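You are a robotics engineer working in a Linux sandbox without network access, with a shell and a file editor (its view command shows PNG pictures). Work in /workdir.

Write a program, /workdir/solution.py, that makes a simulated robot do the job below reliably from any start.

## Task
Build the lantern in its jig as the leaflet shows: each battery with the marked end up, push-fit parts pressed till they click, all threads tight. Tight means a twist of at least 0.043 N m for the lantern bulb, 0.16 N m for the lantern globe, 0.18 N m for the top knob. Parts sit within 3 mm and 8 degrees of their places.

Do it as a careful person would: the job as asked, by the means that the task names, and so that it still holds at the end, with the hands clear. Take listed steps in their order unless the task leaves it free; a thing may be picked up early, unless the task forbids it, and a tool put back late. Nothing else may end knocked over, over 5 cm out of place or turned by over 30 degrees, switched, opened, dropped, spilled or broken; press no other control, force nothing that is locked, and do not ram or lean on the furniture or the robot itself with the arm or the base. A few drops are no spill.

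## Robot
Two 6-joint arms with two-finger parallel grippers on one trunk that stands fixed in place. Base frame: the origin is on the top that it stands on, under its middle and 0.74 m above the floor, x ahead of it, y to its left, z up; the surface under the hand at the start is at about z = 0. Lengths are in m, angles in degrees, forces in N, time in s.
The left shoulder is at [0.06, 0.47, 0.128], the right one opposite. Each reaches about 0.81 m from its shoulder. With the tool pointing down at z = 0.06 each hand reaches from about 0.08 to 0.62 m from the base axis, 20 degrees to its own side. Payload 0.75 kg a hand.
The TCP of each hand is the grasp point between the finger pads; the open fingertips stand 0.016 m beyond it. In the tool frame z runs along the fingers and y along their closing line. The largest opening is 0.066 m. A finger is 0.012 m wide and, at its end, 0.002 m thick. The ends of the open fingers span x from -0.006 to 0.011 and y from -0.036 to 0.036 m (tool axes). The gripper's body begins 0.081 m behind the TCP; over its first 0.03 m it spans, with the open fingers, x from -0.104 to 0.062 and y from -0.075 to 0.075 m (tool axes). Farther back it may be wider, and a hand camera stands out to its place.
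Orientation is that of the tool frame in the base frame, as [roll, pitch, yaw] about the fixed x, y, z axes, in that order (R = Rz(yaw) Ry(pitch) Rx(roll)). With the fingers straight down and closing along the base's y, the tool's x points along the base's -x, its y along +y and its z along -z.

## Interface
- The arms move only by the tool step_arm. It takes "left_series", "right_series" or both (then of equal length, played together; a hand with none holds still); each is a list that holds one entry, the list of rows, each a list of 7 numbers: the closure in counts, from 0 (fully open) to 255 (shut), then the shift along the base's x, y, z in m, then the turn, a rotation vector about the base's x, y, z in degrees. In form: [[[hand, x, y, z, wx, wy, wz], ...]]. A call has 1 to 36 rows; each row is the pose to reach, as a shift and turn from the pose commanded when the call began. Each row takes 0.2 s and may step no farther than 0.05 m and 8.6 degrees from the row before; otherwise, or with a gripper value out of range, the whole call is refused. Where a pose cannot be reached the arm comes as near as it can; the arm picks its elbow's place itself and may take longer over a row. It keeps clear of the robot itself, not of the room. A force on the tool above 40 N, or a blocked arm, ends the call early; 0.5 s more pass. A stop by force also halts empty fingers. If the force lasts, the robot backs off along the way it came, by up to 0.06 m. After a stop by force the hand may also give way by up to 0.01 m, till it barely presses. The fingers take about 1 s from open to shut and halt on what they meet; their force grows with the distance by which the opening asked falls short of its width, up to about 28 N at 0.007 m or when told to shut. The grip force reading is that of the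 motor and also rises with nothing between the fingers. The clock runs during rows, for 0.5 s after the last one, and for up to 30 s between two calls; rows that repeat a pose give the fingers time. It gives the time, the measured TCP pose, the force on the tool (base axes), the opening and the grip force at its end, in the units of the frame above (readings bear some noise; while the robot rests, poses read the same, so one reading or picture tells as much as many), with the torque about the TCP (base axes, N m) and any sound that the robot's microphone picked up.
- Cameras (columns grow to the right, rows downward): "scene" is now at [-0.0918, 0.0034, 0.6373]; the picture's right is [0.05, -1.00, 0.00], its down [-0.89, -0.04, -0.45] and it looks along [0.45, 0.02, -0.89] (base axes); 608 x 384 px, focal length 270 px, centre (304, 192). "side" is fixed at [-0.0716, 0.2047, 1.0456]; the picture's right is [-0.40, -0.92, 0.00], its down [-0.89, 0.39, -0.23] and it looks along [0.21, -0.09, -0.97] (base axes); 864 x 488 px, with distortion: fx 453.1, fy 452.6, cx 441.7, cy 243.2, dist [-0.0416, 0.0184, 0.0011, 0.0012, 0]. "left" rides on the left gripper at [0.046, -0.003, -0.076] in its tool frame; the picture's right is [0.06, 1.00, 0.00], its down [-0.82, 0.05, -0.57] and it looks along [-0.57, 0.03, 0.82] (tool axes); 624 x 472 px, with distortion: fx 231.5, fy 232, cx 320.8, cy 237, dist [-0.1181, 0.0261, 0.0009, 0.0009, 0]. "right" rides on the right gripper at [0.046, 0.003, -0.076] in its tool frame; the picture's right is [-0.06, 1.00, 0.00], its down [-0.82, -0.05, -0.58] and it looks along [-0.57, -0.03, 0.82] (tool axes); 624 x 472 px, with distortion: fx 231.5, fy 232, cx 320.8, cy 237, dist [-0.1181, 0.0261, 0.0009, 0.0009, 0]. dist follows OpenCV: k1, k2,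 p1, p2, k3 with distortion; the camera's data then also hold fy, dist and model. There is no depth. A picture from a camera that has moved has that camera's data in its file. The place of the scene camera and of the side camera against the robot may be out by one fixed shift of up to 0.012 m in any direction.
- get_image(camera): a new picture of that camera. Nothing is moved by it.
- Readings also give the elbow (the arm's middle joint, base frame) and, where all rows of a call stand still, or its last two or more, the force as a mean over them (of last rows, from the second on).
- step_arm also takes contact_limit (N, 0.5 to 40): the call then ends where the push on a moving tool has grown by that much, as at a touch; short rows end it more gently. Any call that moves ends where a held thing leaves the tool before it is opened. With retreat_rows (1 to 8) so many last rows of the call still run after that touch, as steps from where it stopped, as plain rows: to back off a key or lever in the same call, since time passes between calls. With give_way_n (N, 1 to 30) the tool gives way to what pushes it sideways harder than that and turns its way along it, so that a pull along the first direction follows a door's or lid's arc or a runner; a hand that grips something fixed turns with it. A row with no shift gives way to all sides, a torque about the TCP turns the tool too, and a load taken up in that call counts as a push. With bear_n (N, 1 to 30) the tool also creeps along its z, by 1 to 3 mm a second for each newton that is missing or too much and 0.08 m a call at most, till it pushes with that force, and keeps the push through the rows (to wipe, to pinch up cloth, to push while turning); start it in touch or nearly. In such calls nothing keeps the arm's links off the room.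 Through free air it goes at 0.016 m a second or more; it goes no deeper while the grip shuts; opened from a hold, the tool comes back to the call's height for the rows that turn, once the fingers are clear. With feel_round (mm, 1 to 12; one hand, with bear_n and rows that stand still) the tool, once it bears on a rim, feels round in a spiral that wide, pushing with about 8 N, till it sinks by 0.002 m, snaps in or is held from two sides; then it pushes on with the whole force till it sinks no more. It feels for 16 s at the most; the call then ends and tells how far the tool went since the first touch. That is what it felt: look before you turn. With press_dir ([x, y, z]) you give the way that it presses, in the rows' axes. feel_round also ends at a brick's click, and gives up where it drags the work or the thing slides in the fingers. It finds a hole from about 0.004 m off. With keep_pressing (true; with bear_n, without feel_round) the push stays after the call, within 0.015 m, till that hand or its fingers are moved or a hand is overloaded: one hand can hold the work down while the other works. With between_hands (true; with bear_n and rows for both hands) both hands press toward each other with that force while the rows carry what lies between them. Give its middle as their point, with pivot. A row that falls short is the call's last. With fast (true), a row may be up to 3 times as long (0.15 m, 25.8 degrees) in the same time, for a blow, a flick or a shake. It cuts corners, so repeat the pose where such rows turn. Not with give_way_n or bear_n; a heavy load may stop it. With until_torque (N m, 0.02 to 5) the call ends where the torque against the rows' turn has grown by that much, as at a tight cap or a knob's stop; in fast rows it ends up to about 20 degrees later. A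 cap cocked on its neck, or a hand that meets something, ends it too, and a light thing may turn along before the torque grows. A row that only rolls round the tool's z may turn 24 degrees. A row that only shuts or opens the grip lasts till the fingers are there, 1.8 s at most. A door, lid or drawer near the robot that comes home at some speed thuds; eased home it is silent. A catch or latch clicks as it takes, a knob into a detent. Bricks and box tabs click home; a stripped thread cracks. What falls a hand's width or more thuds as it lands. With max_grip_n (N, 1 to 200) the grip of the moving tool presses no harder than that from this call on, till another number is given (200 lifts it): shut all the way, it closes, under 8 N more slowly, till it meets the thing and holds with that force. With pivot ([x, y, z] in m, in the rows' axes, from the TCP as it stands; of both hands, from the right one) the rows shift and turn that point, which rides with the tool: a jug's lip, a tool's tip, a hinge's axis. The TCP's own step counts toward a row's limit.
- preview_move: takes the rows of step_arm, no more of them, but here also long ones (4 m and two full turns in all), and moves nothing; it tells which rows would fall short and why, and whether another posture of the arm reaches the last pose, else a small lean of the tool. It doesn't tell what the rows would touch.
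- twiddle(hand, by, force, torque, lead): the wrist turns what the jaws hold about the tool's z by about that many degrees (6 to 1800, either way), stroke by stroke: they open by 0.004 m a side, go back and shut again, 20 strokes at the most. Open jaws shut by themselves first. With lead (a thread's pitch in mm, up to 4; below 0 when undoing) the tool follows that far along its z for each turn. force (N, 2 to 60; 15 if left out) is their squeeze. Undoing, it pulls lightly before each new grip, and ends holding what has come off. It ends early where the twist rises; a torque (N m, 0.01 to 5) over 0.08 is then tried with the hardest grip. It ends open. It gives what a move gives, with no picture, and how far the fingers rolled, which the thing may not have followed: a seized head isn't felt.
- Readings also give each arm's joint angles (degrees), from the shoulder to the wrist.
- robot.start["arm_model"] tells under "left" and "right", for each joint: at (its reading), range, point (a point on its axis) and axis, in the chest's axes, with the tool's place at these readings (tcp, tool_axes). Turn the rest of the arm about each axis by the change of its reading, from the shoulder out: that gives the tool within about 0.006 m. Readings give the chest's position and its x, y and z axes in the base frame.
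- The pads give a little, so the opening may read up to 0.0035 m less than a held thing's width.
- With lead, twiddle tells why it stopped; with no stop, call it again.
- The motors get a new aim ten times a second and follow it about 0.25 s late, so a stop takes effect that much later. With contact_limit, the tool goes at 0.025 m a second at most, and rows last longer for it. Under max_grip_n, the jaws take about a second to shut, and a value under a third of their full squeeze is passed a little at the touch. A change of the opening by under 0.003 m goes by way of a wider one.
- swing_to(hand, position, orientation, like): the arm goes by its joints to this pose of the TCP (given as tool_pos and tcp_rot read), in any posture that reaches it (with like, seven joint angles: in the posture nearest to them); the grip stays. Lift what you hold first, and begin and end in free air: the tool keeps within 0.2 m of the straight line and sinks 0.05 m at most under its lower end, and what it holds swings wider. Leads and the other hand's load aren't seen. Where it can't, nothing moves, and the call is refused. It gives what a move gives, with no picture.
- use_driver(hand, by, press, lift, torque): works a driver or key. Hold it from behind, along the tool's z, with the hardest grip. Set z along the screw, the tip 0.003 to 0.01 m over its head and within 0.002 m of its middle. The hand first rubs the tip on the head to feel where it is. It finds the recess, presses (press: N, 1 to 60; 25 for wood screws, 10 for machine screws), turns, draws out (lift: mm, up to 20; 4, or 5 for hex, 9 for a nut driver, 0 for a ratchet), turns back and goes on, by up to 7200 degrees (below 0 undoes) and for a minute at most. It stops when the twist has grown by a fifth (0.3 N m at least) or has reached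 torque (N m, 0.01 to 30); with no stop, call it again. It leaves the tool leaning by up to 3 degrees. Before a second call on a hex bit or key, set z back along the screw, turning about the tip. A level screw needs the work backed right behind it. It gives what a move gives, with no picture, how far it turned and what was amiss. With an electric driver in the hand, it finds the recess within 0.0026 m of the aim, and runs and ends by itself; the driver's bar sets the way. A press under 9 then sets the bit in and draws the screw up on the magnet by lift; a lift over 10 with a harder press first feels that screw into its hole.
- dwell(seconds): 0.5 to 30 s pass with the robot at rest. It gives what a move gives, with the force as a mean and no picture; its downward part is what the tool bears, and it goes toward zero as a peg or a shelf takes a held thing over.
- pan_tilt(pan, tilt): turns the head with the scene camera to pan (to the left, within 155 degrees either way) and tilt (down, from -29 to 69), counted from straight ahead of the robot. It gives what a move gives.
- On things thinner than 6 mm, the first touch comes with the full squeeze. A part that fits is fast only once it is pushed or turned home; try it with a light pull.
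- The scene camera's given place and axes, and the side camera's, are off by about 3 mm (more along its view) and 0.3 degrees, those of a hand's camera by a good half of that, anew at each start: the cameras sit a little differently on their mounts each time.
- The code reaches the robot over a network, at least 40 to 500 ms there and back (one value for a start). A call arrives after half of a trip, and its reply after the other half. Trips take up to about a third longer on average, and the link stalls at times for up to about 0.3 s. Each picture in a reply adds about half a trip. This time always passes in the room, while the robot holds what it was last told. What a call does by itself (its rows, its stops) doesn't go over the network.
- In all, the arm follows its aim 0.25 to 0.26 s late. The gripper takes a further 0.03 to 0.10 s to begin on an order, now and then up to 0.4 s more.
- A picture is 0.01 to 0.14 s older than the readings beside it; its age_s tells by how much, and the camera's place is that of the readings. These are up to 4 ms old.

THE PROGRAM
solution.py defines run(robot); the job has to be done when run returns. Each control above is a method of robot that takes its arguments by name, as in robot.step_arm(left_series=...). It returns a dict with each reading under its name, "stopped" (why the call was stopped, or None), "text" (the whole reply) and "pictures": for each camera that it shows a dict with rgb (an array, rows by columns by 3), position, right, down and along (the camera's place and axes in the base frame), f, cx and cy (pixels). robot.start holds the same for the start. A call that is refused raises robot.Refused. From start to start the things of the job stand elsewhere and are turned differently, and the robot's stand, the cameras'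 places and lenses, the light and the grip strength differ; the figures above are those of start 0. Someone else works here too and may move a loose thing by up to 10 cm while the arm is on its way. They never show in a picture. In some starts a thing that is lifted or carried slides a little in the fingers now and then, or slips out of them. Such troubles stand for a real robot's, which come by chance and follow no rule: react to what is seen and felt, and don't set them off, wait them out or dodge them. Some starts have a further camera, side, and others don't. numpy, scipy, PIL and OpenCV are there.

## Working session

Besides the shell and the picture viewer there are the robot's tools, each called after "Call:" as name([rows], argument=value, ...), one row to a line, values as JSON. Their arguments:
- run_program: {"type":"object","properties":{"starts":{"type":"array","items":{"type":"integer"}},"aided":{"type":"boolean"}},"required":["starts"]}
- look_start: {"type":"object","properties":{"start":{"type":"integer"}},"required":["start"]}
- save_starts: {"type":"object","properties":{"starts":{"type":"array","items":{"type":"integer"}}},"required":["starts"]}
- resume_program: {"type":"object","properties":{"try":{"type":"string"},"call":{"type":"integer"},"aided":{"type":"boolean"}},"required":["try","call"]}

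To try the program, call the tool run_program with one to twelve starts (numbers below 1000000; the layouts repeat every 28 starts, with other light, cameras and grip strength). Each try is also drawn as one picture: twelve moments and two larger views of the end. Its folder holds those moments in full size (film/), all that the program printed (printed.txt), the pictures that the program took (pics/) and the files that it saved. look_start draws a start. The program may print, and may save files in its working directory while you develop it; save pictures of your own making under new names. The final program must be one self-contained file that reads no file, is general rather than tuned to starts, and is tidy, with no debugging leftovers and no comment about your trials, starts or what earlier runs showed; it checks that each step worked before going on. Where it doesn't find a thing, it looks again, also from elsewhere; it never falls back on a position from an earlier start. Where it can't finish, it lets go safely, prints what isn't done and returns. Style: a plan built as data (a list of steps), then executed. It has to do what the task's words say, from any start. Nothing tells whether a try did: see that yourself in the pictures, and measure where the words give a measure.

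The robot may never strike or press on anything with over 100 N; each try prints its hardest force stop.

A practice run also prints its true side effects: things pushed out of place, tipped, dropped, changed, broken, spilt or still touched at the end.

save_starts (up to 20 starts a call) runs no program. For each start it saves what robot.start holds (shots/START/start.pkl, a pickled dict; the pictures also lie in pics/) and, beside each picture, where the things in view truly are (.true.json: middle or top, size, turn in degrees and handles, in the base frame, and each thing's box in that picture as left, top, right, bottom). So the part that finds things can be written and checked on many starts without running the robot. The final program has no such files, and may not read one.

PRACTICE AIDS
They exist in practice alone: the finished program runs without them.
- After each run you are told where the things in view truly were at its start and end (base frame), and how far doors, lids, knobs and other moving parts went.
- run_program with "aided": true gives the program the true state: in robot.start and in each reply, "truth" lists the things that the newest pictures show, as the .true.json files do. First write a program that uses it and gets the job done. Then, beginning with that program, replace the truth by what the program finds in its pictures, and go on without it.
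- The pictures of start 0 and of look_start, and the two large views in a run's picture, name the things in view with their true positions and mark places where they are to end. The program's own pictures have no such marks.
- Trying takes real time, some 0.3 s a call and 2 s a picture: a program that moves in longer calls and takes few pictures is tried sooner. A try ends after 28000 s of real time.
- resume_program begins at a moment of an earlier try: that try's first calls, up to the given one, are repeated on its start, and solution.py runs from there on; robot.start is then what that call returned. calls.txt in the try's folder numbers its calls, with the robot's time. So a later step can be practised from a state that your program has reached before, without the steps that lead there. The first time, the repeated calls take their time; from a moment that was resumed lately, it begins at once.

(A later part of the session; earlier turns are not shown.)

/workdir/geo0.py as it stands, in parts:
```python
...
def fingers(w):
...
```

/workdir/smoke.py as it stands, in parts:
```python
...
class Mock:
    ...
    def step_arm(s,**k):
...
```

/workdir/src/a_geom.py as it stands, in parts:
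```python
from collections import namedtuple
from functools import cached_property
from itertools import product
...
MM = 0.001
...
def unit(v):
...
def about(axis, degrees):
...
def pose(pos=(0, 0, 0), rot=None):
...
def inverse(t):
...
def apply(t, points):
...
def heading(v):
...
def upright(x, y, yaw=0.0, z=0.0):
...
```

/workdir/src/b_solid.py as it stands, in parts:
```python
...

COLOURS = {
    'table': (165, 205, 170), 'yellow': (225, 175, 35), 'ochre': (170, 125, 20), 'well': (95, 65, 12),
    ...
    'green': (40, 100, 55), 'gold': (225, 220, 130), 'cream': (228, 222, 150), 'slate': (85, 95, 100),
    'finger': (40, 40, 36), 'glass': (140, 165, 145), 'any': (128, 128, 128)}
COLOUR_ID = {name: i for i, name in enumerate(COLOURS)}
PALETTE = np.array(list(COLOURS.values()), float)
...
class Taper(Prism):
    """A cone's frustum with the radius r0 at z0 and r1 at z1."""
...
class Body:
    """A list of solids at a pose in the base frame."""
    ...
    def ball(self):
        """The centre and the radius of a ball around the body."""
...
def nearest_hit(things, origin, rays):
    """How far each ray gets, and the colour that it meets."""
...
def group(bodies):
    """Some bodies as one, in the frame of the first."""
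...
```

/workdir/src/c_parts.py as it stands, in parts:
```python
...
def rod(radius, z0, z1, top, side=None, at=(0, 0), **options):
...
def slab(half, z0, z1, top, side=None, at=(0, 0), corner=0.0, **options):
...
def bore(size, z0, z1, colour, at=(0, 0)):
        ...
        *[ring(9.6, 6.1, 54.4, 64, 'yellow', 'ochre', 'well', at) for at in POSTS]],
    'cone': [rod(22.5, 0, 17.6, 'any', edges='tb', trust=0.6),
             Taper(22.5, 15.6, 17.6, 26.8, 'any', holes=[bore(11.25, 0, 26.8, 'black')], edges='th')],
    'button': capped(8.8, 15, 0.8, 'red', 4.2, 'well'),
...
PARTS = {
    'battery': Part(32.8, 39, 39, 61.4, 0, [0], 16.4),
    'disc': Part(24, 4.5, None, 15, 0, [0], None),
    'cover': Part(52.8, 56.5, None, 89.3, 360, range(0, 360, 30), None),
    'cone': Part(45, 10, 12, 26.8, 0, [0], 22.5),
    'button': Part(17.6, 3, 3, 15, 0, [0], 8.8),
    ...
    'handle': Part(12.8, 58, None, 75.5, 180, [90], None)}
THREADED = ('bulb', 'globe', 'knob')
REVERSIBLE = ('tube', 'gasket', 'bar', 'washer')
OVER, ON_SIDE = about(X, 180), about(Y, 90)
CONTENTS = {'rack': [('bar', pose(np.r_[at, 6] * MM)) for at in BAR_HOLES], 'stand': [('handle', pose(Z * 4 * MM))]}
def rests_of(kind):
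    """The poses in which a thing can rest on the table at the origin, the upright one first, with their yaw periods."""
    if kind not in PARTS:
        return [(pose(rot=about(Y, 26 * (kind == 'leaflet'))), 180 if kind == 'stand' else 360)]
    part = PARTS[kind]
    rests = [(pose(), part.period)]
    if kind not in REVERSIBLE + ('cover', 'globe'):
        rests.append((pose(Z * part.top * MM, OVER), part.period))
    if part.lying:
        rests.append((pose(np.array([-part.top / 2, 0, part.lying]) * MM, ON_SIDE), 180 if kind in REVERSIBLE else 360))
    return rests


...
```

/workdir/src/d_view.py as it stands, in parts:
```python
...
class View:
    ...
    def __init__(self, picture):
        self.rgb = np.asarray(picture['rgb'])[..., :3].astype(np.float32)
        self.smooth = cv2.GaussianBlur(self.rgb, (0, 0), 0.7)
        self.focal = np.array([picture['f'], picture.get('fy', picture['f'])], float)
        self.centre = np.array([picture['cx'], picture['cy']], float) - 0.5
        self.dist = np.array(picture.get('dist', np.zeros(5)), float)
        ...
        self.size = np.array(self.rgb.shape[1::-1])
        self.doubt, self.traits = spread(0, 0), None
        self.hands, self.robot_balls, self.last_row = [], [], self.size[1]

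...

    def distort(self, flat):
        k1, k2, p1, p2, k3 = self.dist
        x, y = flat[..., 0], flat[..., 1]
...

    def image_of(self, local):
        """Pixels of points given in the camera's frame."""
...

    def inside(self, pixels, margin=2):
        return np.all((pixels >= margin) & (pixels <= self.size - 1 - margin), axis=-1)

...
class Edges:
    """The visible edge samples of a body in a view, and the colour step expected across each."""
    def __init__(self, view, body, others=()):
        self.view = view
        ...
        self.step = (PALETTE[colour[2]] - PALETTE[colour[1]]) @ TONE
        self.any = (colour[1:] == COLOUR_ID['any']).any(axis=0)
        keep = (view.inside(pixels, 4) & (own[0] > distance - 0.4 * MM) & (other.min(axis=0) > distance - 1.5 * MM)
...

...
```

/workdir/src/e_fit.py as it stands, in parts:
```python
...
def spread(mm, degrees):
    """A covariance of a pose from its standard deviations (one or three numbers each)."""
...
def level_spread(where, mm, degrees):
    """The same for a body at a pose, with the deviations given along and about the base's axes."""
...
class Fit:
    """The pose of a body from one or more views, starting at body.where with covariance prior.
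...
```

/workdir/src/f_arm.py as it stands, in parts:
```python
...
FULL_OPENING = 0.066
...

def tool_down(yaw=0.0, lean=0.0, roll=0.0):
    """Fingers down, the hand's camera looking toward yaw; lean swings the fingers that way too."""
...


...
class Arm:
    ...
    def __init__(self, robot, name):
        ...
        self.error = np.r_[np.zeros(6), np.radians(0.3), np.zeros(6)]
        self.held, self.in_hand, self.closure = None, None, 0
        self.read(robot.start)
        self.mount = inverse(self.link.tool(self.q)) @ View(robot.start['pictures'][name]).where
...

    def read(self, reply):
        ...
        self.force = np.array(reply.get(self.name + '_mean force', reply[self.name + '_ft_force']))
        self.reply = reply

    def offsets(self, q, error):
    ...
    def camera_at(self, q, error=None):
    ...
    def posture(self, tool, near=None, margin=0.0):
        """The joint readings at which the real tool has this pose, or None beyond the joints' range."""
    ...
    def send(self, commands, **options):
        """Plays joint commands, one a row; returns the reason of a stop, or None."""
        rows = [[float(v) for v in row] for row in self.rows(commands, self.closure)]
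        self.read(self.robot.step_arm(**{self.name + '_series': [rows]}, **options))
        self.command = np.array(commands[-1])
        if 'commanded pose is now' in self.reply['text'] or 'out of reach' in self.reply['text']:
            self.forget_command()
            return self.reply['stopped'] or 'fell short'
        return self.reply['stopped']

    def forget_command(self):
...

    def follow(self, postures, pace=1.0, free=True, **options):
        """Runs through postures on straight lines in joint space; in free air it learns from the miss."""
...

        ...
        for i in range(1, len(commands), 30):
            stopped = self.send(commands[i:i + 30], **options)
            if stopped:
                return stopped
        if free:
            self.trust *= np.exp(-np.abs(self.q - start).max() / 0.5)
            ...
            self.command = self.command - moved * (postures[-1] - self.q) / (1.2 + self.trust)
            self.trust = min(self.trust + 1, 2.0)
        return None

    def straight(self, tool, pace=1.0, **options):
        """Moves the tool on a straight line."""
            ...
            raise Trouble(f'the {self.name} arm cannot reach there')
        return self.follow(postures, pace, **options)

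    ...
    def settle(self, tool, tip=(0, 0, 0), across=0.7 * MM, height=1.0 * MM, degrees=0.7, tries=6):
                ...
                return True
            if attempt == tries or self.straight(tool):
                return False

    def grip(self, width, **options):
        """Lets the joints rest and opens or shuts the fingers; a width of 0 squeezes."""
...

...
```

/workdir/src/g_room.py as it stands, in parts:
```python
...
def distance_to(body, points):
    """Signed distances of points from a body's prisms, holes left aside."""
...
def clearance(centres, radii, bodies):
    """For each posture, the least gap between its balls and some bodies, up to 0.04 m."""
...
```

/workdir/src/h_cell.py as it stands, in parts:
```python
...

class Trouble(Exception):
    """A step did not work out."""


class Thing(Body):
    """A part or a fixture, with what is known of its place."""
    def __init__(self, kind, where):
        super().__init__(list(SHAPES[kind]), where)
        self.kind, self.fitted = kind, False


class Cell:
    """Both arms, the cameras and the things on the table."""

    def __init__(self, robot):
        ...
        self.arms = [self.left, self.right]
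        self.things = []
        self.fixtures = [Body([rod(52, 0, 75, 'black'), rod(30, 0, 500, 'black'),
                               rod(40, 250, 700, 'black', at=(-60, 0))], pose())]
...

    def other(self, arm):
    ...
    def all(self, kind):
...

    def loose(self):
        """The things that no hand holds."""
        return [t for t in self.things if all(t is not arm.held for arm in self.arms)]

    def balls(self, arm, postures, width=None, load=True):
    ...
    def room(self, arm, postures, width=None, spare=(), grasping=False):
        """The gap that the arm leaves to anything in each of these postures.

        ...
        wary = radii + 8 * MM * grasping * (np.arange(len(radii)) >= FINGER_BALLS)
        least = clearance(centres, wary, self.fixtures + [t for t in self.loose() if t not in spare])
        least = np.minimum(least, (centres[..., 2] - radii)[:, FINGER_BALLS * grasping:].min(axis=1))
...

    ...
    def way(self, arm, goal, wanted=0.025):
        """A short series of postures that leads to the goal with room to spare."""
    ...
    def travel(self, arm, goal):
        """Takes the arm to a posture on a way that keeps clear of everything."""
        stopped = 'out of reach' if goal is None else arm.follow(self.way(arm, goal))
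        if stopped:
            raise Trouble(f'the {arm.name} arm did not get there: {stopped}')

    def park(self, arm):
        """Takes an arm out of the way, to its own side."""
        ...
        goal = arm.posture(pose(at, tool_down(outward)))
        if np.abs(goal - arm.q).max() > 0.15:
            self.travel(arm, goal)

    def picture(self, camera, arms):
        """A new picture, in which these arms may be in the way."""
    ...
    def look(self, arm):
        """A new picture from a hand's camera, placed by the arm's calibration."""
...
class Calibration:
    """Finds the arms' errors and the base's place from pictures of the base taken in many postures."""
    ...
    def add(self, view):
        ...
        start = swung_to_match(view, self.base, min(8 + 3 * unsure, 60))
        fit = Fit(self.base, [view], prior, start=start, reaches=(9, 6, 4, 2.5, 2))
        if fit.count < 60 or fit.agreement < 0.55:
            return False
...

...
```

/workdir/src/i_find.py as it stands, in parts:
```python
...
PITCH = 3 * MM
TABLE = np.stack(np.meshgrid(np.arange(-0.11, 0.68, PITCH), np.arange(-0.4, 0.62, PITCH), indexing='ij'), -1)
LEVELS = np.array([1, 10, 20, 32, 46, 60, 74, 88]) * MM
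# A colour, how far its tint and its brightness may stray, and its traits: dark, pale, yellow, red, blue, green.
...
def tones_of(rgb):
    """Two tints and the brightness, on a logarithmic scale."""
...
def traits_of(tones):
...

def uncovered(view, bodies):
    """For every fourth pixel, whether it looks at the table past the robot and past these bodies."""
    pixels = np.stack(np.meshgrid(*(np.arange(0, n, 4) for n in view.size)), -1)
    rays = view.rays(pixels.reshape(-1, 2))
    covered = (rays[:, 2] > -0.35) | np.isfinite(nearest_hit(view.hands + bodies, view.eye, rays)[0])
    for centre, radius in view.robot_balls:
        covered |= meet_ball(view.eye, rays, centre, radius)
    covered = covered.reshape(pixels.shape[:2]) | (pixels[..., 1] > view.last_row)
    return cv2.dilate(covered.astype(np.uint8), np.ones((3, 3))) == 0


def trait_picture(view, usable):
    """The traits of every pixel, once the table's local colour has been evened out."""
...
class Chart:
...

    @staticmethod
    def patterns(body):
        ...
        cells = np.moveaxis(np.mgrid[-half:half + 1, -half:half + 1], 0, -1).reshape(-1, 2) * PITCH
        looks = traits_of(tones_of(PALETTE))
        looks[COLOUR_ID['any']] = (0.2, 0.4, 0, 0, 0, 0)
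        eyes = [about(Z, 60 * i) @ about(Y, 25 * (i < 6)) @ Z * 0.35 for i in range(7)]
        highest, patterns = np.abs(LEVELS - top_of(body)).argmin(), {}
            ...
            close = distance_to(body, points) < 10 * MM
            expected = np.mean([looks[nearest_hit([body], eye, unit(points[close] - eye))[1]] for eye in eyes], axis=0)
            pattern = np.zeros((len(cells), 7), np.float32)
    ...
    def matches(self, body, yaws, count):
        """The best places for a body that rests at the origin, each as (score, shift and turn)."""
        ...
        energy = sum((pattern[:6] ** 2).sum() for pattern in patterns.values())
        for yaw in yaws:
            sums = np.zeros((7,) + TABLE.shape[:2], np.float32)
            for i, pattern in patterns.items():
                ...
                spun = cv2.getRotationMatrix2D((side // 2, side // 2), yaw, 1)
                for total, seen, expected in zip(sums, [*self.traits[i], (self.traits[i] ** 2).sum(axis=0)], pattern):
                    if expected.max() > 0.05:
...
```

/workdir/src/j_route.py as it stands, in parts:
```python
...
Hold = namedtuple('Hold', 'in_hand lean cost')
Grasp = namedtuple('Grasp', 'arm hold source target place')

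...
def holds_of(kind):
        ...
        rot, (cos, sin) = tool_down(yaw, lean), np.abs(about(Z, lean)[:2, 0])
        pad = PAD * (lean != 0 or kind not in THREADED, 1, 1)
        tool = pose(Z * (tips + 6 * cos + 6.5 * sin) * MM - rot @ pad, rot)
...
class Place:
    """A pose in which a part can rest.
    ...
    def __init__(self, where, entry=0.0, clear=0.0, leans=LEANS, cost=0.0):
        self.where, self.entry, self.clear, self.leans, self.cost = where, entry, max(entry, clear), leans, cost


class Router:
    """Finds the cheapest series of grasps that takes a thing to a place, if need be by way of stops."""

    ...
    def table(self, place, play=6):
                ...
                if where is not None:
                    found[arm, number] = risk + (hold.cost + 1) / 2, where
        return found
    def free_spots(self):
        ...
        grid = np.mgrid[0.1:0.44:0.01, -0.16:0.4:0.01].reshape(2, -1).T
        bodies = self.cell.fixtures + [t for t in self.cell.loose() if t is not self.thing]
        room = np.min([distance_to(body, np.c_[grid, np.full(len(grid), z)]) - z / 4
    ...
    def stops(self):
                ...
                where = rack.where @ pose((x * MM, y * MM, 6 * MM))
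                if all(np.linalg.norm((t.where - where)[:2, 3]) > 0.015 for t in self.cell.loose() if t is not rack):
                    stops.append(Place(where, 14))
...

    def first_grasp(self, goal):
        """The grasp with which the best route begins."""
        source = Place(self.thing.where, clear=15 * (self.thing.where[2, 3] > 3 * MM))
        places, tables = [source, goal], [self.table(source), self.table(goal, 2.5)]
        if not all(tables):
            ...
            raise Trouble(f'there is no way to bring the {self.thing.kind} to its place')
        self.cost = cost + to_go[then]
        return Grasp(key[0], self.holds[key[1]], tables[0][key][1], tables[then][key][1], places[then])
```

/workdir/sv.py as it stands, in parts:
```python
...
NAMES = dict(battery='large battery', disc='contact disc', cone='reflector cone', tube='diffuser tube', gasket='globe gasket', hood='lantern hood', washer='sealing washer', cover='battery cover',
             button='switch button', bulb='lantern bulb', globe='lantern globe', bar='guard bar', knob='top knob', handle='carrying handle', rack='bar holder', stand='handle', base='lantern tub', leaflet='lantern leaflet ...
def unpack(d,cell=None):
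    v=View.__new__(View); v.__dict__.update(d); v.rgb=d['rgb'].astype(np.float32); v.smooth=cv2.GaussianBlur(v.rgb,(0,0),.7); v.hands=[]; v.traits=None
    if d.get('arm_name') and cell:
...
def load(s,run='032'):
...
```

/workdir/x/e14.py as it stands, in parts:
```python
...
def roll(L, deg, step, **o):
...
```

```bash
cd /workdir; python3 - <<'EOF'
def sub(f,a,b,n=1):
    s=open(f).read(); assert s.count(a)>=1,(f,a); open(f,'w').write(s.replace(a,b,n))
f='src/c_parts.py'
sub(f,"""Taper(22.5, 15.6, 17.6, 26.8, 'any', holes=[bore(11.25, 0, 26.8, 'black')], edges='th')""","""Taper(22.5, 15.6, 17.6, 26.8, 'mirror', 'any', holes=[bore(11.25, 0, 26.8, 'slate')], edges='th')""")
sub(f,"""rod(22.5, 0, 17.6, 'any', edges='tb', trust=0.6)""","""rod(22.5, 0, 17.6, 'any', holes=[bore(11.25, 0, 17.6, 'slate')], edges='tb', trust=0.4)""")
sub('src/b_solid.py',"'any': (128, 128, 128)}","'mirror': (190, 190, 185), 'any': (150, 170, 150)}")
sub('src/d_view.py',"self.any = (colour[1:] == COLOUR_ID['any']).any(axis=0)","self.any = (colour[1:] >= COLOUR_ID['mirror']).any(axis=0)")
sub('src/b_solid.py',"COLOURS = {","# The last two stand for polished metal, which may show any colour.\nCOLOURS = {")
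sub(f,"""    if part.lying:
        rests.append""","""    if kind == 'bar':
        rests.append((pose(Z * 6 * MM), 0))
    if part.lying:
        rests.append""")
sub(f,"THREADED = ('bulb', 'globe', 'knob')\n","""# mouth: how far above its seat the thread takes (mm); degrees: from there till tight; squeeze: to run it down with.
Thread = namedtuple('Thread', 'mouth degrees torque squeeze')
THREADS = {'bulb': Thread(4, 880, 0.043, 200), 'globe': Thread(7.5, 680, 0.16, 7), 'knob': Thread(8, 2170, 0.18, 12)}
""")
sub('src/j_route.py',"kind not in THREADED","kind not in THREADS")

f='src/i_find.py'
sub(f,"""        looks = traits_of(tones_of(PALETTE))
        looks[COLOUR_ID['any']] = (0.2, 0.4, 0, 0, 0, 0)
""","")
sub(f,"np.mean([looks[","np.mean([LOOKS[")
sub(f,"""def uncovered(""","""LOOKS = traits_of(tones_of(PALETTE))
LOOKS[-2:] = (0.2, 0.6, 0, 0, 0, 0), (0.1, 0.15, 0, 0, 0, 0)


def uncovered(""")
s=open(f).read()
a=s.index('def trait_picture'); b=s.index('    @staticmethod')
s=s[:a]+'''def trait_picture(view, known):
    """The traits of every pixel, once the table's local colour has been evened out."""
    if view.traits is None:
        tones, usable = tones_of(view.smooth), uncovered(view, known)
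        small, usable = tones[::4, ::4], usable | (usable.sum() < 300)
        table = np.median(small[usable & (small[..., 2] >= np.percentile(small[usable][:, 2], 35))], axis=0)
        for leeway in (0.07, 0.04, 0.03):
            weight = usable * np.exp(-0.5 * (((small - table) / (leeway, leeway, 0.2)) ** 2).sum(axis=-1))
            sums = cv2.GaussianBlur(np.dstack([(small - table) * weight[..., None], weight]), (0, 0), 11)
            table = table + sums[..., :3] / (sums[..., 3:] + 0.003)
        table = cv2.resize(np.float32(table), tuple(map(int, view.size)))
        view.traits = traits_of(tones - table + tones_of(PALETTE[COLOUR_ID['table']]))
    return view.traits


def likeness(body, views, others):
    """How well the colours where a body would show match it (0 to 1), and the number of pixels compared."""
    seen, expected = [np.zeros((0, 6))], [np.zeros((0, 6))]
    for view in views:
        pixels = view.lattice(2)
        rays = view.lattice_rays(2)
        depth, colour = nearest_hit([body], view.eye, rays)
        shown = np.flatnonzero(np.isfinite(depth) & (pixels[:, 1] < view.last_row))
        shown = shown[nearest_hit(view.hands + others, view.eye, rays[shown])[0] > depth[shown]]
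        seen.append(trait_picture(view, others)[pixels[shown, 1], pixels[shown, 0]])
        expected.append(LOOKS[colour[shown]])
    seen, expected = np.vstack(seen), np.vstack(expected)
    energy = (expected ** 2).sum() + 1e-6
    return (seen * expected).sum() / np.sqrt(energy * ((seen ** 2).sum() + 0.05 * energy)), 4 * len(seen)


class Chart:
    """The traits seen at several levels over the table, pooled from some views; known bodies are left out."""

    def __init__(self, views, known):
        self.known = known
        self.sums = np.zeros((len(LEVELS),) + TABLE.shape[:2] + (6,), np.float32)
        self.weights = np.full((len(LEVELS),) + TABLE.shape[:2], 0.01, np.float32)
        for view in views:
            self.add(view)

    def add(self, view):
        usable = np.float32(uncovered(view, self.known))
        halves = [np.ascontiguousarray(half) for half in np.split(trait_picture(view, self.known), 2, axis=-1)]
        ground = apply(inverse(view.where), GROUND[::2, ::2])
        for i, level in enumerate(LEVELS):
            local = ground + level * view.where[2, :3]
            sharpness = (view.eye[2] - level) ** 2 / np.maximum((local ** 2).sum(axis=-1), 0.04) ** 2 / 10
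            coarse = np.float32(np.dstack([view.image_of(local), sharpness * (local[..., 2] > 0.05)]))
            fine = cv2.warpAffine(coarse, 2 * np.eye(2, 3), TABLE.shape[1::-1], borderMode=cv2.BORDER_REPLICATE)
            pixels = np.ascontiguousarray(fine[..., :2])
            weight = cv2.remap(usable, pixels / 4, None, cv2.INTER_NEAREST) * fine[..., 2]
            self.sums[i] += weight[..., None] * np.dstack([cv2.remap(half, pixels, None, cv2.INTER_LINEAR) for half in halves])
            self.weights[i] += weight

'''+s[b:]
s=s.replace("""        for yaw in yaws:
            sums =""","""        traits = {i: np.moveaxis(self.sums[i] / self.weights[i][..., None], -1, 0).copy() for i in patterns}
        for yaw in yaws:
            sums =""").replace("[*self.traits[i], (self.traits[i] ** 2).sum(axis=0)]","[*traits[i], (traits[i] ** 2).sum(axis=0)]")
s=s.replace("LEVELS = ","GROUND = np.dstack([TABLE, np.zeros(TABLE.shape[:2])])\nLEVELS = ")
s=s.replace("""    pixels = np.stack(np.meshgrid(*(np.arange(0, n, 4) for n in view.size)), -1)
    rays = view.rays(pixels.reshape(-1, 2))
    covered = (rays[:, 2] > -0.35) | np.isfinite(nearest_hit(view.hands + bodies, view.eye, rays)[0])
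""","""    pixels, rays = view.lattice(4)
    covered = (rays[:, 2] > -0.35) | (pixels[:, 1] > view.last_row)
    covered[~covered] = np.isfinite(nearest_hit(view.hands + bodies, view.eye, rays[~covered])[0])
""").replace("""    covered = covered.reshape(pixels.shape[:2]) | (pixels[..., 1] > view.last_row)
    return cv2.dilate(covered.astype(np.uint8), np.ones((3, 3))) == 0""","""    return cv2.dilate(np.uint8(covered).reshape(pixels[-1, ::-1] // 4 + 1), np.ones((3, 3))) == 0""")
s=s.replace("""        pixels = view.lattice(2)
        rays = view.lattice_rays(2)
""","""        pixels, rays = view.lattice(2)
""")
open(f,'w').write(s)
f='src/d_view.py'
sub(f,"""    def inside(""","""    def lattice(self, step):
        \"\"\"Evenly spaced pixels and their rays.\"\"\"
        if step not in self.lattices:
            pixels = np.stack(np.meshgrid(*(np.arange(0, n, step) for n in self.size)), -1).reshape(-1, 2)
            self.lattices[step] = pixels, self.rays(pixels) @ self.where[:3, :3]
        pixels, rays = self.lattices[step]
        return pixels, rays @ self.where[:3, :3].T

    def inside(""")
sub(f,"self.doubt, self.traits = spread(0, 0), None","self.doubt, self.traits, self.lattices = spread(0, 0), None, {}")

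f='src/f_arm.py'
sub(f,"""        self.held, self.in_hand, self.closure = None, None, 0
""","""        self.held, self.in_hand, self.closure, self.heard = None, None, 0, set()
""")
sub(f,"""        self.reply = reply
""","""        self.twist = reply[self.name + '_moment'][2]
        self.heard |= {sound for sound in ('snap', 'pop') if re.search('heard:.*' + sound, reply['text'])}
        self.reply = reply
""")
sub('src/a_geom.py',"from collections","import re\nfrom collections")
sub(f,"""        self.read(self.robot.step_arm(**{self.name + '_series': [rows]}, **options))
""","""        try:
            self.read(self.robot.step_arm(**{self.name + '_series': [rows]}, **options))
        except self.robot.Refused as reason:
            return str(reason)
""")
s=open(f).read()
s=s.replace('''"""Plays joint commands, one a row; returns the reason of a stop, or None."""''','''"""Plays joint commands, one a row; a stop on the way is a trouble."""''')
s=s.replace("""            return str(reason)
""","""            raise Trouble(f'the {self.name} arm refused a move: {reason}')
""")
s=s.replace("""            return self.reply['stopped'] or 'fell short'
        return self.reply['stopped']
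""","""            if 'bear_n' not in options or 'left the tool' in self.reply['text']:
                raise Trouble(f"the {self.name} arm was stopped: {self.reply['stopped'] or 'out of reach'}")
""")
s=s.replace("""            stopped = self.send(commands[i:i + 30], **options)
            if stopped:
                return stopped
""","""            self.send(commands[i:i + 30])
""").replace("""            self.trust = min(self.trust + 1, 2.0)
        return None
""","""            self.trust = min(self.trust + 1, 2.0)
""").replace("def follow(self, postures, pace=1.0, free=True, **options):","def follow(self, postures, pace=1.0, free=True):")
s=s.replace("def straight(self, tool, pace=1.0, **options):","def straight(self, tool, pace=1.0, free=True):").replace("return self.follow(postures, pace, **options)","self.follow(postures, pace, free)")
s=s.replace("""            if attempt == tries or self.straight(tool):
                return False
""","""            if attempt < tries:
                self.straight(tool)
        return False
""")
s=s[:s.index("    def grip(self")]+'''    def aim_fingers(self, width):
        """Sets the opening that the next move asks for; a width of 0 squeezes."""
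        self.closure = float(np.clip(255 * (1 - width / FULL_OPENING), 0, 255))

    def grip(self, width, **options):
        """Lets the joints rest and opens or shuts the fingers."""
        self.aim_fingers(width)
        self.send([self.q], **options)

    def holds(self, kind):
        return abs(self.width / MM + 1 - PARTS[kind].width) < 3.5

    def bear(self, newtons, **options):
        """Lets the robot's own control push straight down."""
        self.send([self.command] * 6, bear_n=newtons, press_dir=[0, 0, -1], **options)
        self.forget_command()
'''
s=s.replace('''def tool_down(''','''class Trouble(Exception):
    """Something did not work out."""


def tool_down(''')
open(f,'w').write(s)
f='src/h_cell.py'
sub(f,'''class Trouble(Exception):
    """A step did not work out."""


''','')
sub(f,"self.kind, self.fitted = kind, False","self.kind, self.fitted, self.failures = kind, False, Counter()")
sub('src/a_geom.py',"import namedtuple","import Counter, namedtuple")
sub(f,"        self.things = []\n","        self.things, self.unsure = [], []\n")
sub(f,'''    """Both arms, the cameras and the things on the table."""''','''    """Both arms, the cameras and the things on the table; unsure holds the spaces in which anything may stand."""''')
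sub(f,"clearance(centres, wary, self.fixtures + [t for t in self.loose() if t not in spare])","clearance(centres, wary, self.unsure + self.obstacles(*spare))")
sub(f,'''    def loose(self):
        """The things that no hand holds."""
        return [t for t in self.things if all(t is not arm.held for arm in self.arms)]
''','''    def obstacles(self, *but):
        """The fixtures, and the things that no hand holds."""
        return self.fixtures + [t for t in self.things if t not in (*but, self.left.held, self.right.held)]

    def lantern(self):
        """The base and what has been fitted to it."""
        return self.all('base') + [t for t in self.things if t.fitted]
''')
sub(f,"""        stopped = 'out of reach' if goal is None else arm.follow(self.way(arm, goal))
        if stopped:
            raise Trouble(f'the {arm.name} arm did not get there: {stopped}')
""","""        if goal is None:
            raise Trouble(f'the {arm.name} arm cannot reach there')
        arm.follow(self.way(arm, goal))
""")
sub(f,"""        if np.abs(goal - arm.q).max() > 0.15:""","""        if np.abs(goal - arm.q).max() > 0.15:""")
f='src/j_route.py'
sub(f,"bodies = self.cell.fixtures + [t for t in self.cell.loose() if t is not self.thing]","bodies = self.cell.obstacles(self.thing)")
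sub(f,"for t in self.cell.loose() if t is not rack)","for t in self.cell.things if t is not rack)")
sub(f,"found[arm, number] = risk + (hold.cost + 1) / 2, where","found[arm, number] = risk + (hold.cost + self.thing.failures[arm, number] + 1) / 2, where")
sub(f,"Grasp = namedtuple('Grasp', 'arm hold source target place')","Grasp = namedtuple('Grasp', 'arm number hold source target cost')")
sub(f,"""        self.where, self.entry, self.clear, self.leans, self.cost = where, entry, max(entry, clear), leans, cost
""","""        self.where, self.entry, self.clear, self.leans, self.cost = where, entry, max(entry, clear), leans, cost

    def posed(self, where):
        return Place(where, self.entry, self.clear)
""")
sub(f,"""        source = Place(self.thing.where, clear=15 * (self.thing.where[2, 3] > 3 * MM))
""","""        source = self.source(goal)
""")
sub(f,"""    def first_grasp(""","""    def source(self, goal):
        where = self.thing.where
        if np.linalg.norm((where - goal.where)[:2, 3]) < 0.01:
            return Place(where, clear=max(goal.clear - (where - goal.where)[2, 3] / MM, 0))
        return Place(where, 14 * (where[2, 2] > 0.9 and where[2, 3] > 3 * MM))

    def first_grasp(""")
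sub(f,"""        self.cost = cost + to_go[then]
        return Grasp(key[0], self.holds[key[1]], tables[0][key][1], tables[then][key][1], places[then])""","""        ends = [places[i].posed(tables[i][key][1]) for i in (0, then)]
        return Grasp(*key, self.holds[key[1]], *ends, then == 1, cost + to_go[then])""")
sub(f,"'arm number hold source target cost'","'arm number hold source target last cost'")
EOF
cat > src/i_scout.py <<'EOF'


# Things are sought in rounds, so that those already found cannot pass for others.
ROUNDS = (('cover', 'hood', 'disc', 'rack', 'stand'), ('leaflet',), ('globe', 'battery', 'gasket', 'washer', 'knob'),
          ('button', 'bulb', 'tube', 'cone', 'bar', 'handle'))
NEARLY_SYMMETRIC = {'cover': 90, 'hood': 90, 'rack': 180}
# Tool poses to calibrate in: the place from the base's foot; yaw from the arm's heading, lean and roll.
CALIBRATION = {
    'left': [(-0.05, -0.05, 0.19, 0, 0, 0), (0, 0.2, 0.24, -45, 45, 25), (-0.1, 0.05, 0.19, 45, 45, 0),
             (0.1, 0.2, 0.24, 0, 25, -25), (-0.1, 0, 0.19, 90, 45, 0), (-0.2, 0.15, 0.24, 0, 45, 25),
             (0, 0.1, 0.19, 0, 45, 0), (-0.1, 0.2, 0.24, 0, 45, -25)],
    'right': [(-0.05, -0.1, 0.24, 0, 25, 25), (-0.1, -0.1, 0.19, -45, 45, 0), (0.05, -0.25, 0.24, 45, 45, 0),
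              (-0.05, -0.2, 0.24, 45, 45, -25), (0, -0.15, 0.24, -90, -25, 25), (-0.05, -0.05, 0.19, 0, 45, 0),
              (0.05, -0.25, 0.24, 0, 45, 25), (-0.15, -0.2, 0.24, 45, 25, -25)]}
ANY_PART = Body([slab((340, 650), 0, 125, 'table', at=(300, 0))], pose())


def with_contents(thing):
    return [thing] + [Thing(part, thing.where @ at) for part, at in CONTENTS.get(thing.kind, [])]


def best_views(body, views, others):
    """The few views that show most of a body."""
    def nearness(view):
        local = apply(inverse(view.where), body.ball[0])
        pixel = view.image_of(local)
        return (local[2] > 0.03 and view.inside(pixel, 10) and pixel[1] < view.last_row) / np.linalg.norm(local)

    near = [view for view in sorted(views, key=nearness, reverse=True)[:7] if nearness(view)]
    return sorted(near, key=lambda view: -nearness(view) * len(Edges(view, body, others)) ** 2)[:3]


class Scout:
    """Finds the things and keeps track of where they are."""

    def __init__(self, cell):
        self.cell, self.missing, self.looks = cell, [], 0

    def begin(self, kinds):
        """Finds the base, calibrates both arms on it, and maps these kinds of things."""
        cell = self.cell
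        cell.unsure = [ANY_PART, self.backdrop(0.49)]
        base = self.find_base()
        cell.things.append(base)
        cell.unsure = [ANY_PART, self.backdrop(base.where[0, 3] + 0.2)]
        views = self.calibrate(base)
        next_bench = [slab((270, 250), 0, 60, 'table', at=(380, -690)), slab((60, 220), 0, 280, 'white', at=(590, -760))]
        cell.fixtures.append(Body(next_bench, pose(Y * base.where[1, 3])))
        views += self.look_around(Chart(views, cell.obstacles()), 12)
        self.missing = [Thing(kind, base.where) for kind in kinds]
        self.search(list(self.missing), views, rounds=4, upright_only=True)
        if not cell.all('leaflet'):
            cell.fixtures.append(cell.unsure[1])
        cell.unsure = []

    @staticmethod
    def backdrop(x):
        return Body([slab((20, 700), 0, 300, 'white')], pose((x, -0.1, 0), about(Y, 20)))

    def find_base(self):
        for pan, tilt in ((None, None), (10, 60), (30, 50), (-15, 50)):
            if pan is not None:
                for arm in self.cell.arms:
                    self.cell.park(arm)
                self.cell.robot.pan_tilt(pan=pan, tilt=tilt)
            view = self.cell.picture('scene', self.cell.arms)
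            for _, spot in Chart([view], self.cell.fixtures[1:]).matches(Thing('base', pose()), range(-40, 41, 10), 3):
                fit = Fit(Thing('base', spot), [view], spread((8, 8, 6), (0.5, 0.5, 6)), reaches=(5, 4, 2.5, 2))
                if fit.count > 100 and fit.agreement > 0.75:
                    foot = view.eye + (fit.where[:3, 3] - view.eye) * view.eye[2] / (view.eye - fit.where[:3, 3])[2]
                    return Thing('base', upright(*foot[:2], heading(fit.where[:3, 0])))
        raise Trouble('the base is nowhere to be seen')

    def calibrate(self, base):
        cell, calibration, views = self.cell, Calibration(self.cell, base), []
        for arm in cell.arms:
            cell.park(cell.other(arm))
            outward, taken = unit((base.where[:3, 3] - arm.link.shoulder) * (1, 1, 0)), 0
            for *offset, yaw, lean, roll in CALIBRATION[arm.name]:
                rot = tool_down(heading(outward) + yaw, lean, roll)
                tools = [pose(base.where[:3, 3] + offset - back * outward + up * Z, rot)
                         for back in (0, 0.04, 0.08, 0.12, 0.16) for up in (0, 0.02, 0.04, 0.07)]
                if cell.reach_any(arm, tools):
                    views.append(cell.look(arm))
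                    taken += calibration.add(views[-1])
            if taken < 3:
                raise Trouble(f"the {arm.name} hand's camera does not recognise the base")
        for view in views:
            view.where = view.arm.camera_at(view.q)
        return views

    def look_at(self, point):
        """A view of a point of the table, from another side each time; None if no arm gets there."""
        cell = self.cell
        for arm in sorted(cell.arms, key=lambda arm: np.linalg.norm(point - arm.link.shoulder)):
            tools, outward = [], heading(point - arm.link.shoulder)
            for aside, lean, height in product(np.roll((0, 50, -50, 100, -100), -(self.looks % 3)), (0, 15, 30, 45), (0.27, 0.33)):
                eye = point + about(Z, outward + aside) @ (-height * np.tan(np.radians(lean + 13)), 0, height)
                rot = tool_down(outward + aside, lean)
                tools.append(pose(eye - rot @ arm.mount[:3, 3], rot))
            if any(arm.posture(tool, margin=0.05) is not None for tool in tools):
                cell.park(cell.other(arm))
                if cell.reach_any(arm, tools):
                    return cell.look(arm)
        return None

    def look_around(self, chart, count, near=None, radius=0.1):
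        """New views of the places that the chart knows least, above all round a point."""
        reach = np.min([np.linalg.norm(TABLE - arm.link.shoulder[:2], axis=-1) for arm in self.cell.arms], axis=0)
        wanted = np.float32((reach < 0.68) & (TABLE[..., 0] > -0.05) & (TABLE[..., 0] < 0.62) & (TABLE[..., 1] < 0.57))
        for body in chart.known:
            wanted *= distance_to(body, GROUND) > 0.01
        if near is not None:
            wanted *= np.exp(-0.5 * (np.linalg.norm(TABLE - near[:2], axis=-1) / radius) ** 2)
        views = []
        for _ in range(count):
            blind = cv2.GaussianBlur(wanted / (1 + (chart.weights[0] / 0.6) ** 2), (0, 0), 0.04 / PITCH) * (wanted > 0)
            if near is None and views and blind.max() < 0.3:
                break
            point = GROUND[np.unravel_index(blind.argmax(), blind.shape)]
            wanted *= np.linalg.norm(GROUND - point, axis=-1) > 0.07
            view = self.look_at(point)
            if view:
                views.append(view)
                chart.add(view)
        return views

    def best_pose(self, kind, chart, views, upright_only):
        """The pose at which the views show a thing of this kind most clearly, or None."""
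        known, spots = self.cell.obstacles(), []
        for rest, period in rests_of(kind)[:1 if upright_only else None]:
            yaws = range(-6, 7, 3) if kind == 'leaflet' else range(0, NEARLY_SYMMETRIC.get(kind, period) or 1, 10)
            spots += [(score, spot @ rest) for score, spot in chart.matches(Thing(kind, rest), yaws, 6) if score > 0.45]
        best, found = 0, None
        for score, where in sorted(spots, key=lambda spot: -spot[0]):
            body = group(with_contents(Thing(kind, where)))
            if score + 1 < best or any(distance_to(other, body.ball[0]) < 0 for other in known):
                continue
            chosen = best_views(body, views, known)
            fit = Fit(body, chosen, level_spread(where, (3, 3, 0.5), (0.3, 0.3, 5)), known, reaches=(5, 3, 2))
            clarity = fit.agreement * min(fit.count / 25, 1)
            if clarity > (0.3 if kind in ('rack', 'leaflet') else 0.45 if kind in ('cone', 'bar') else 0.6) and score + clarity > best:
                best, found = score + clarity, (fit.where, chosen)
        if found is None:
            return None
        twins = [found[0] @ pose(rot=about(Z, angle)) for angle in range(0, 360, NEARLY_SYMMETRIC.get(kind, 360))]
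        return max(twins, key=lambda where: likeness(group(with_contents(Thing(kind, where))), found[1], known))

    def search(self, things, views, rounds, near=None, upright_only=False):
        """Puts missing things back on the map, with more views while any of them is not found."""
        cell = self.cell
        for attempt in range(rounds):
            for kinds in ROUNDS:
                wanted = [thing for thing in things if thing.kind in kinds and thing in self.missing]
                chart = Chart(views, cell.obstacles()) if wanted else None
                for thing in wanted:
                    where = self.best_pose(thing.kind, chart, views, upright_only)
                    if where is not None:
                        thing.where = where
                        self.missing.remove(thing)
                        cell.things += with_contents(thing)
            if attempt == rounds - 1 or not any(thing in self.missing for thing in things):
                return
            self.looks += 1
            views = views + self.look_around(Chart(views, cell.obstacles()), 2 + attempt, near, 0.07 * (1 + attempt))

    def lose(self, thing):
        self.cell.things.remove(thing)
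        self.missing.append(thing)

    def find_again(self, things, near, views=(), rounds=6):
        """Looks for missing things, first round a point."""
        self.cell.unsure = [ANY_PART]
        try:
            views = list(views) + self.look_around(Chart(views, self.cell.obstacles()), 2, near, 0.06)
            self.search(things, views, rounds, near)
        finally:
            self.cell.unsure = []

    def displaced(self, view):
        """The loose parts that a view should show, but doesn't."""
        gone = []
        for thing in self.cell.obstacles():
            if isinstance(thing, Thing) and thing.kind in PARTS and not thing.fitted and thing.kind != 'bar':
                match, pixels = likeness(thing, [view], self.cell.obstacles(thing))
                gone += [thing] * bool(pixels > 300 and match < 0.3)
        return gone
EOF
python3 - <<'EOF'
def sub(f,a,b,n=1):
    s=open(f).read(); assert s.count(a)>=1,(f,a); open(f,'w').write(s.replace(a,b,n))
f='/workdir/src/h_cell.py'
sub(f,"    def park(self","""    def reach_any(self, arm, tools):
        \"\"\"Travels to the first of these tool poses that has room; tells whether there was one.\"\"\"
        for tool in tools:
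            goal = arm.posture(tool, margin=0.05)
            if goal is not None and self.room(arm, [goal])[0] > 0.03:
                self.travel(arm, goal)
                return True
        return False

    def park(self""")
sub(f,"""        fit = Fit(self.base, [view], prior, start=start, reaches=(9, 6, 4, 2.5, 2))
""","""        fit = Fit(self.base, [view.exact()], prior, start=start, reaches=(9, 6, 4, 2.5, 2))
""")
sub('/workdir/src/d_view.py',"    def distort(","""    def exact(self):
        \"\"\"The same view with no doubt about its place, to measure things against the camera itself.\"\"\"
        twin = copy(self)
        twin.doubt = spread(0, 0)
        return twin

    def distort(""")
sub('/workdir/src/a_geom.py',"from functools","from copy import copy\nfrom functools")
EOF
sed -i 's/v.traits=None/v.traits=None; v.lattices={}/' sv.py
cat > t7.py <<'EOF'
from sv import *
for s in map(int,sys.argv[1:]):
    cell,views,D=load(s); T=list(D['truth'].values()); sc=Scout(cell); t0=time.time()
    cell.fixtures.append(Body([slab((270, 250), 0, 60, 'table', at=(380, -690)), slab((60, 220), 0, 280, 'white', at=(590, -760))], pose(Y * D['base'][1, 3])))
    sc.missing=[Thing(k,pose()) for r in ROUNDS for k in r for _ in range({'battery':4,'bar':0,'handle':0}.get(k,1))]
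    sc.search(list(sc.missing),views,1,upright_only=True); out=[]
    for t in cell.things:
        tr=np.array([x['centre'][:2] for x in T if x['name']==NAMES[t.kind]] or [[np.nan,9]]); d=np.linalg.norm(tr-t.where[:2,3],axis=1).min()
        o=cell.obstacles(t); vs=best_views(t,views,o); f=Fit(t,vs,level_spread(t.where,2,1),o)
        if t.kind!='base': out.append('%s%s %.2f/%.2f'%(t.kind[:4],' X' if d>.014 else '',f.agreement,min([likeness(t,[v],o)[0] for v in vs] or [9]))+('@%d'%heading(t.where[:,0]) if t.kind in ('cover','rack','hood') else ''))
    print(s,'missing',[t.kind for t in sc.missing],' '.join(out),'%.0fs'%(time.time()-t0))
EOF
(python3 t7.py 1 9 18 > /tmp/o1 &  python3 t7.py 22 11 13 > /tmp/o2; wait; cat /tmp/o1 /tmp/o2)
```

```text
1 missing ['tube'] cove 0.95/0.87@166 hood 0.97/0.90@96 disc 0.97/0.72 rack 0.63/0.84@-174 bar X 0.76/0.18 bar 0.76/0.19 bar 0.71/0.17 bar X 0.09/0.19 stan 0.81/0.84 hand 0.72/0.85 leaf 0.89/0.34 glob 0.98/0.83 batt 0.90/0.64 batt 0.89/0.63 batt 0.90/0.60 batt 0.84/0.57 gask 0.99/0.78 wash 0.97/0.81 knob 0.98/0.93 butt 0.98/0.89 bulb 0.89/0.80 cone 0.80/0.54 24s
9 missing [] cove 0.96/0.85@5 hood 0.96/0.89@66 disc 0.95/0.77 rack 0.52/0.90@-179 bar X 0.67/0.18 bar 0.75/0.18 bar 0.61/0.33 bar X 0.08/0.19 stan 0.93/0.93 hand 0.91/0.90 leaf 0.87/0.24 glob 0.92/0.69 batt 0.85/0.71 batt 0.91/0.65 batt 0.87/0.69 batt 0.81/0.60 gask 0.99/0.83 wash 0.98/0.76 knob 0.98/0.93 butt 0.98/0.80 bulb 0.88/0.89 tube 0.70/0.62 cone 0.44/0.45 26s
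18 missing [] cove 0.96/0.86@7 hood 0.97/0.88@155 disc 0.98/0.86 rack 0.59/0.82@179 bar X 0.69/0.18 bar 0.71/0.19 bar 0.61/0.32 bar X 0.08/0.17 stan 0.92/0.93 hand 0.91/0.88 leaf 0.82/0.27 glob 0.95/0.77 batt 0.88/0.69 batt 0.89/0.67 batt 0.88/0.65 batt 0.87/0.62 gask 0.98/0.76 wash 0.95/0.85 knob 0.98/0.89 butt 0.98/0.71 bulb 0.85/0.86 tube 0.71/0.52 cone 0.66/0.60 25s
22 missing ['globe', 'cone'] cove 0.97/0.86@2 hood 0.98/0.83@-4 disc 0.90/0.65 rack 0.72/0.92@-12 bar 0.59/0.16 bar 0.78/0.12 bar X 0.72/0.19 bar X 0.50/0.16 stan 0.93/0.93 hand 0.89/0.90 leaf 0.90/0.30 batt 0.88/0.64 batt 0.83/0.67 batt 0.99/0.61 batt 0.87/0.63 gask 0.97/0.80 wash 0.90/0.72 knob 0.98/0.88 butt 0.98/0.71 bulb 0.83/0.84 tube 0.79/0.60 21s
11 missing ['battery'] cove 0.96/0.87@-3 hood 0.98/0.87@139 disc 0.97/0.80 rack 0.55/0.92@-168 bar X 0.73/0.21 bar 0.71/0.22 bar 0.69/0.20 bar X 0.08/0.18 stan 0.95/0.94 hand 0.90/0.90 leaf 0.81/0.21 glob 0.97/0.82 batt 0.90/0.56 batt 0.89/0.56 batt 0.85/0.55 gask 0.99/0.25 wash 0.88/0.76 knob 0.92/0.90 butt 0.98/0.86 bulb 0.89/0.78 tube 0.70/0.51 cone 0.62/0.35 24s
13 missing [] cove 0.96/0.85@90 hood 0.94/0.89@89 disc 0.94/0.72 rack 0.69/0.91@-4 bar 0.58/0.22 bar 0.59/0.22 bar X 0.82/0.21 bar X 0.80/0.25 stan 0.97/0.91 hand 0.90/0.93 leaf 0.81/0.23 glob 0.82/0.72 batt 0.86/0.64 batt 0.84/0.62 batt 0.90/0.67 batt 0.86/0.64 gask 0.97/0.76 wash 0.91/0.76 knob 0.97/0.84 butt 0.97/0.71 bulb 0.90/0.88 tube 0.70/0.59 cone 0.82/0.65 27s
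```

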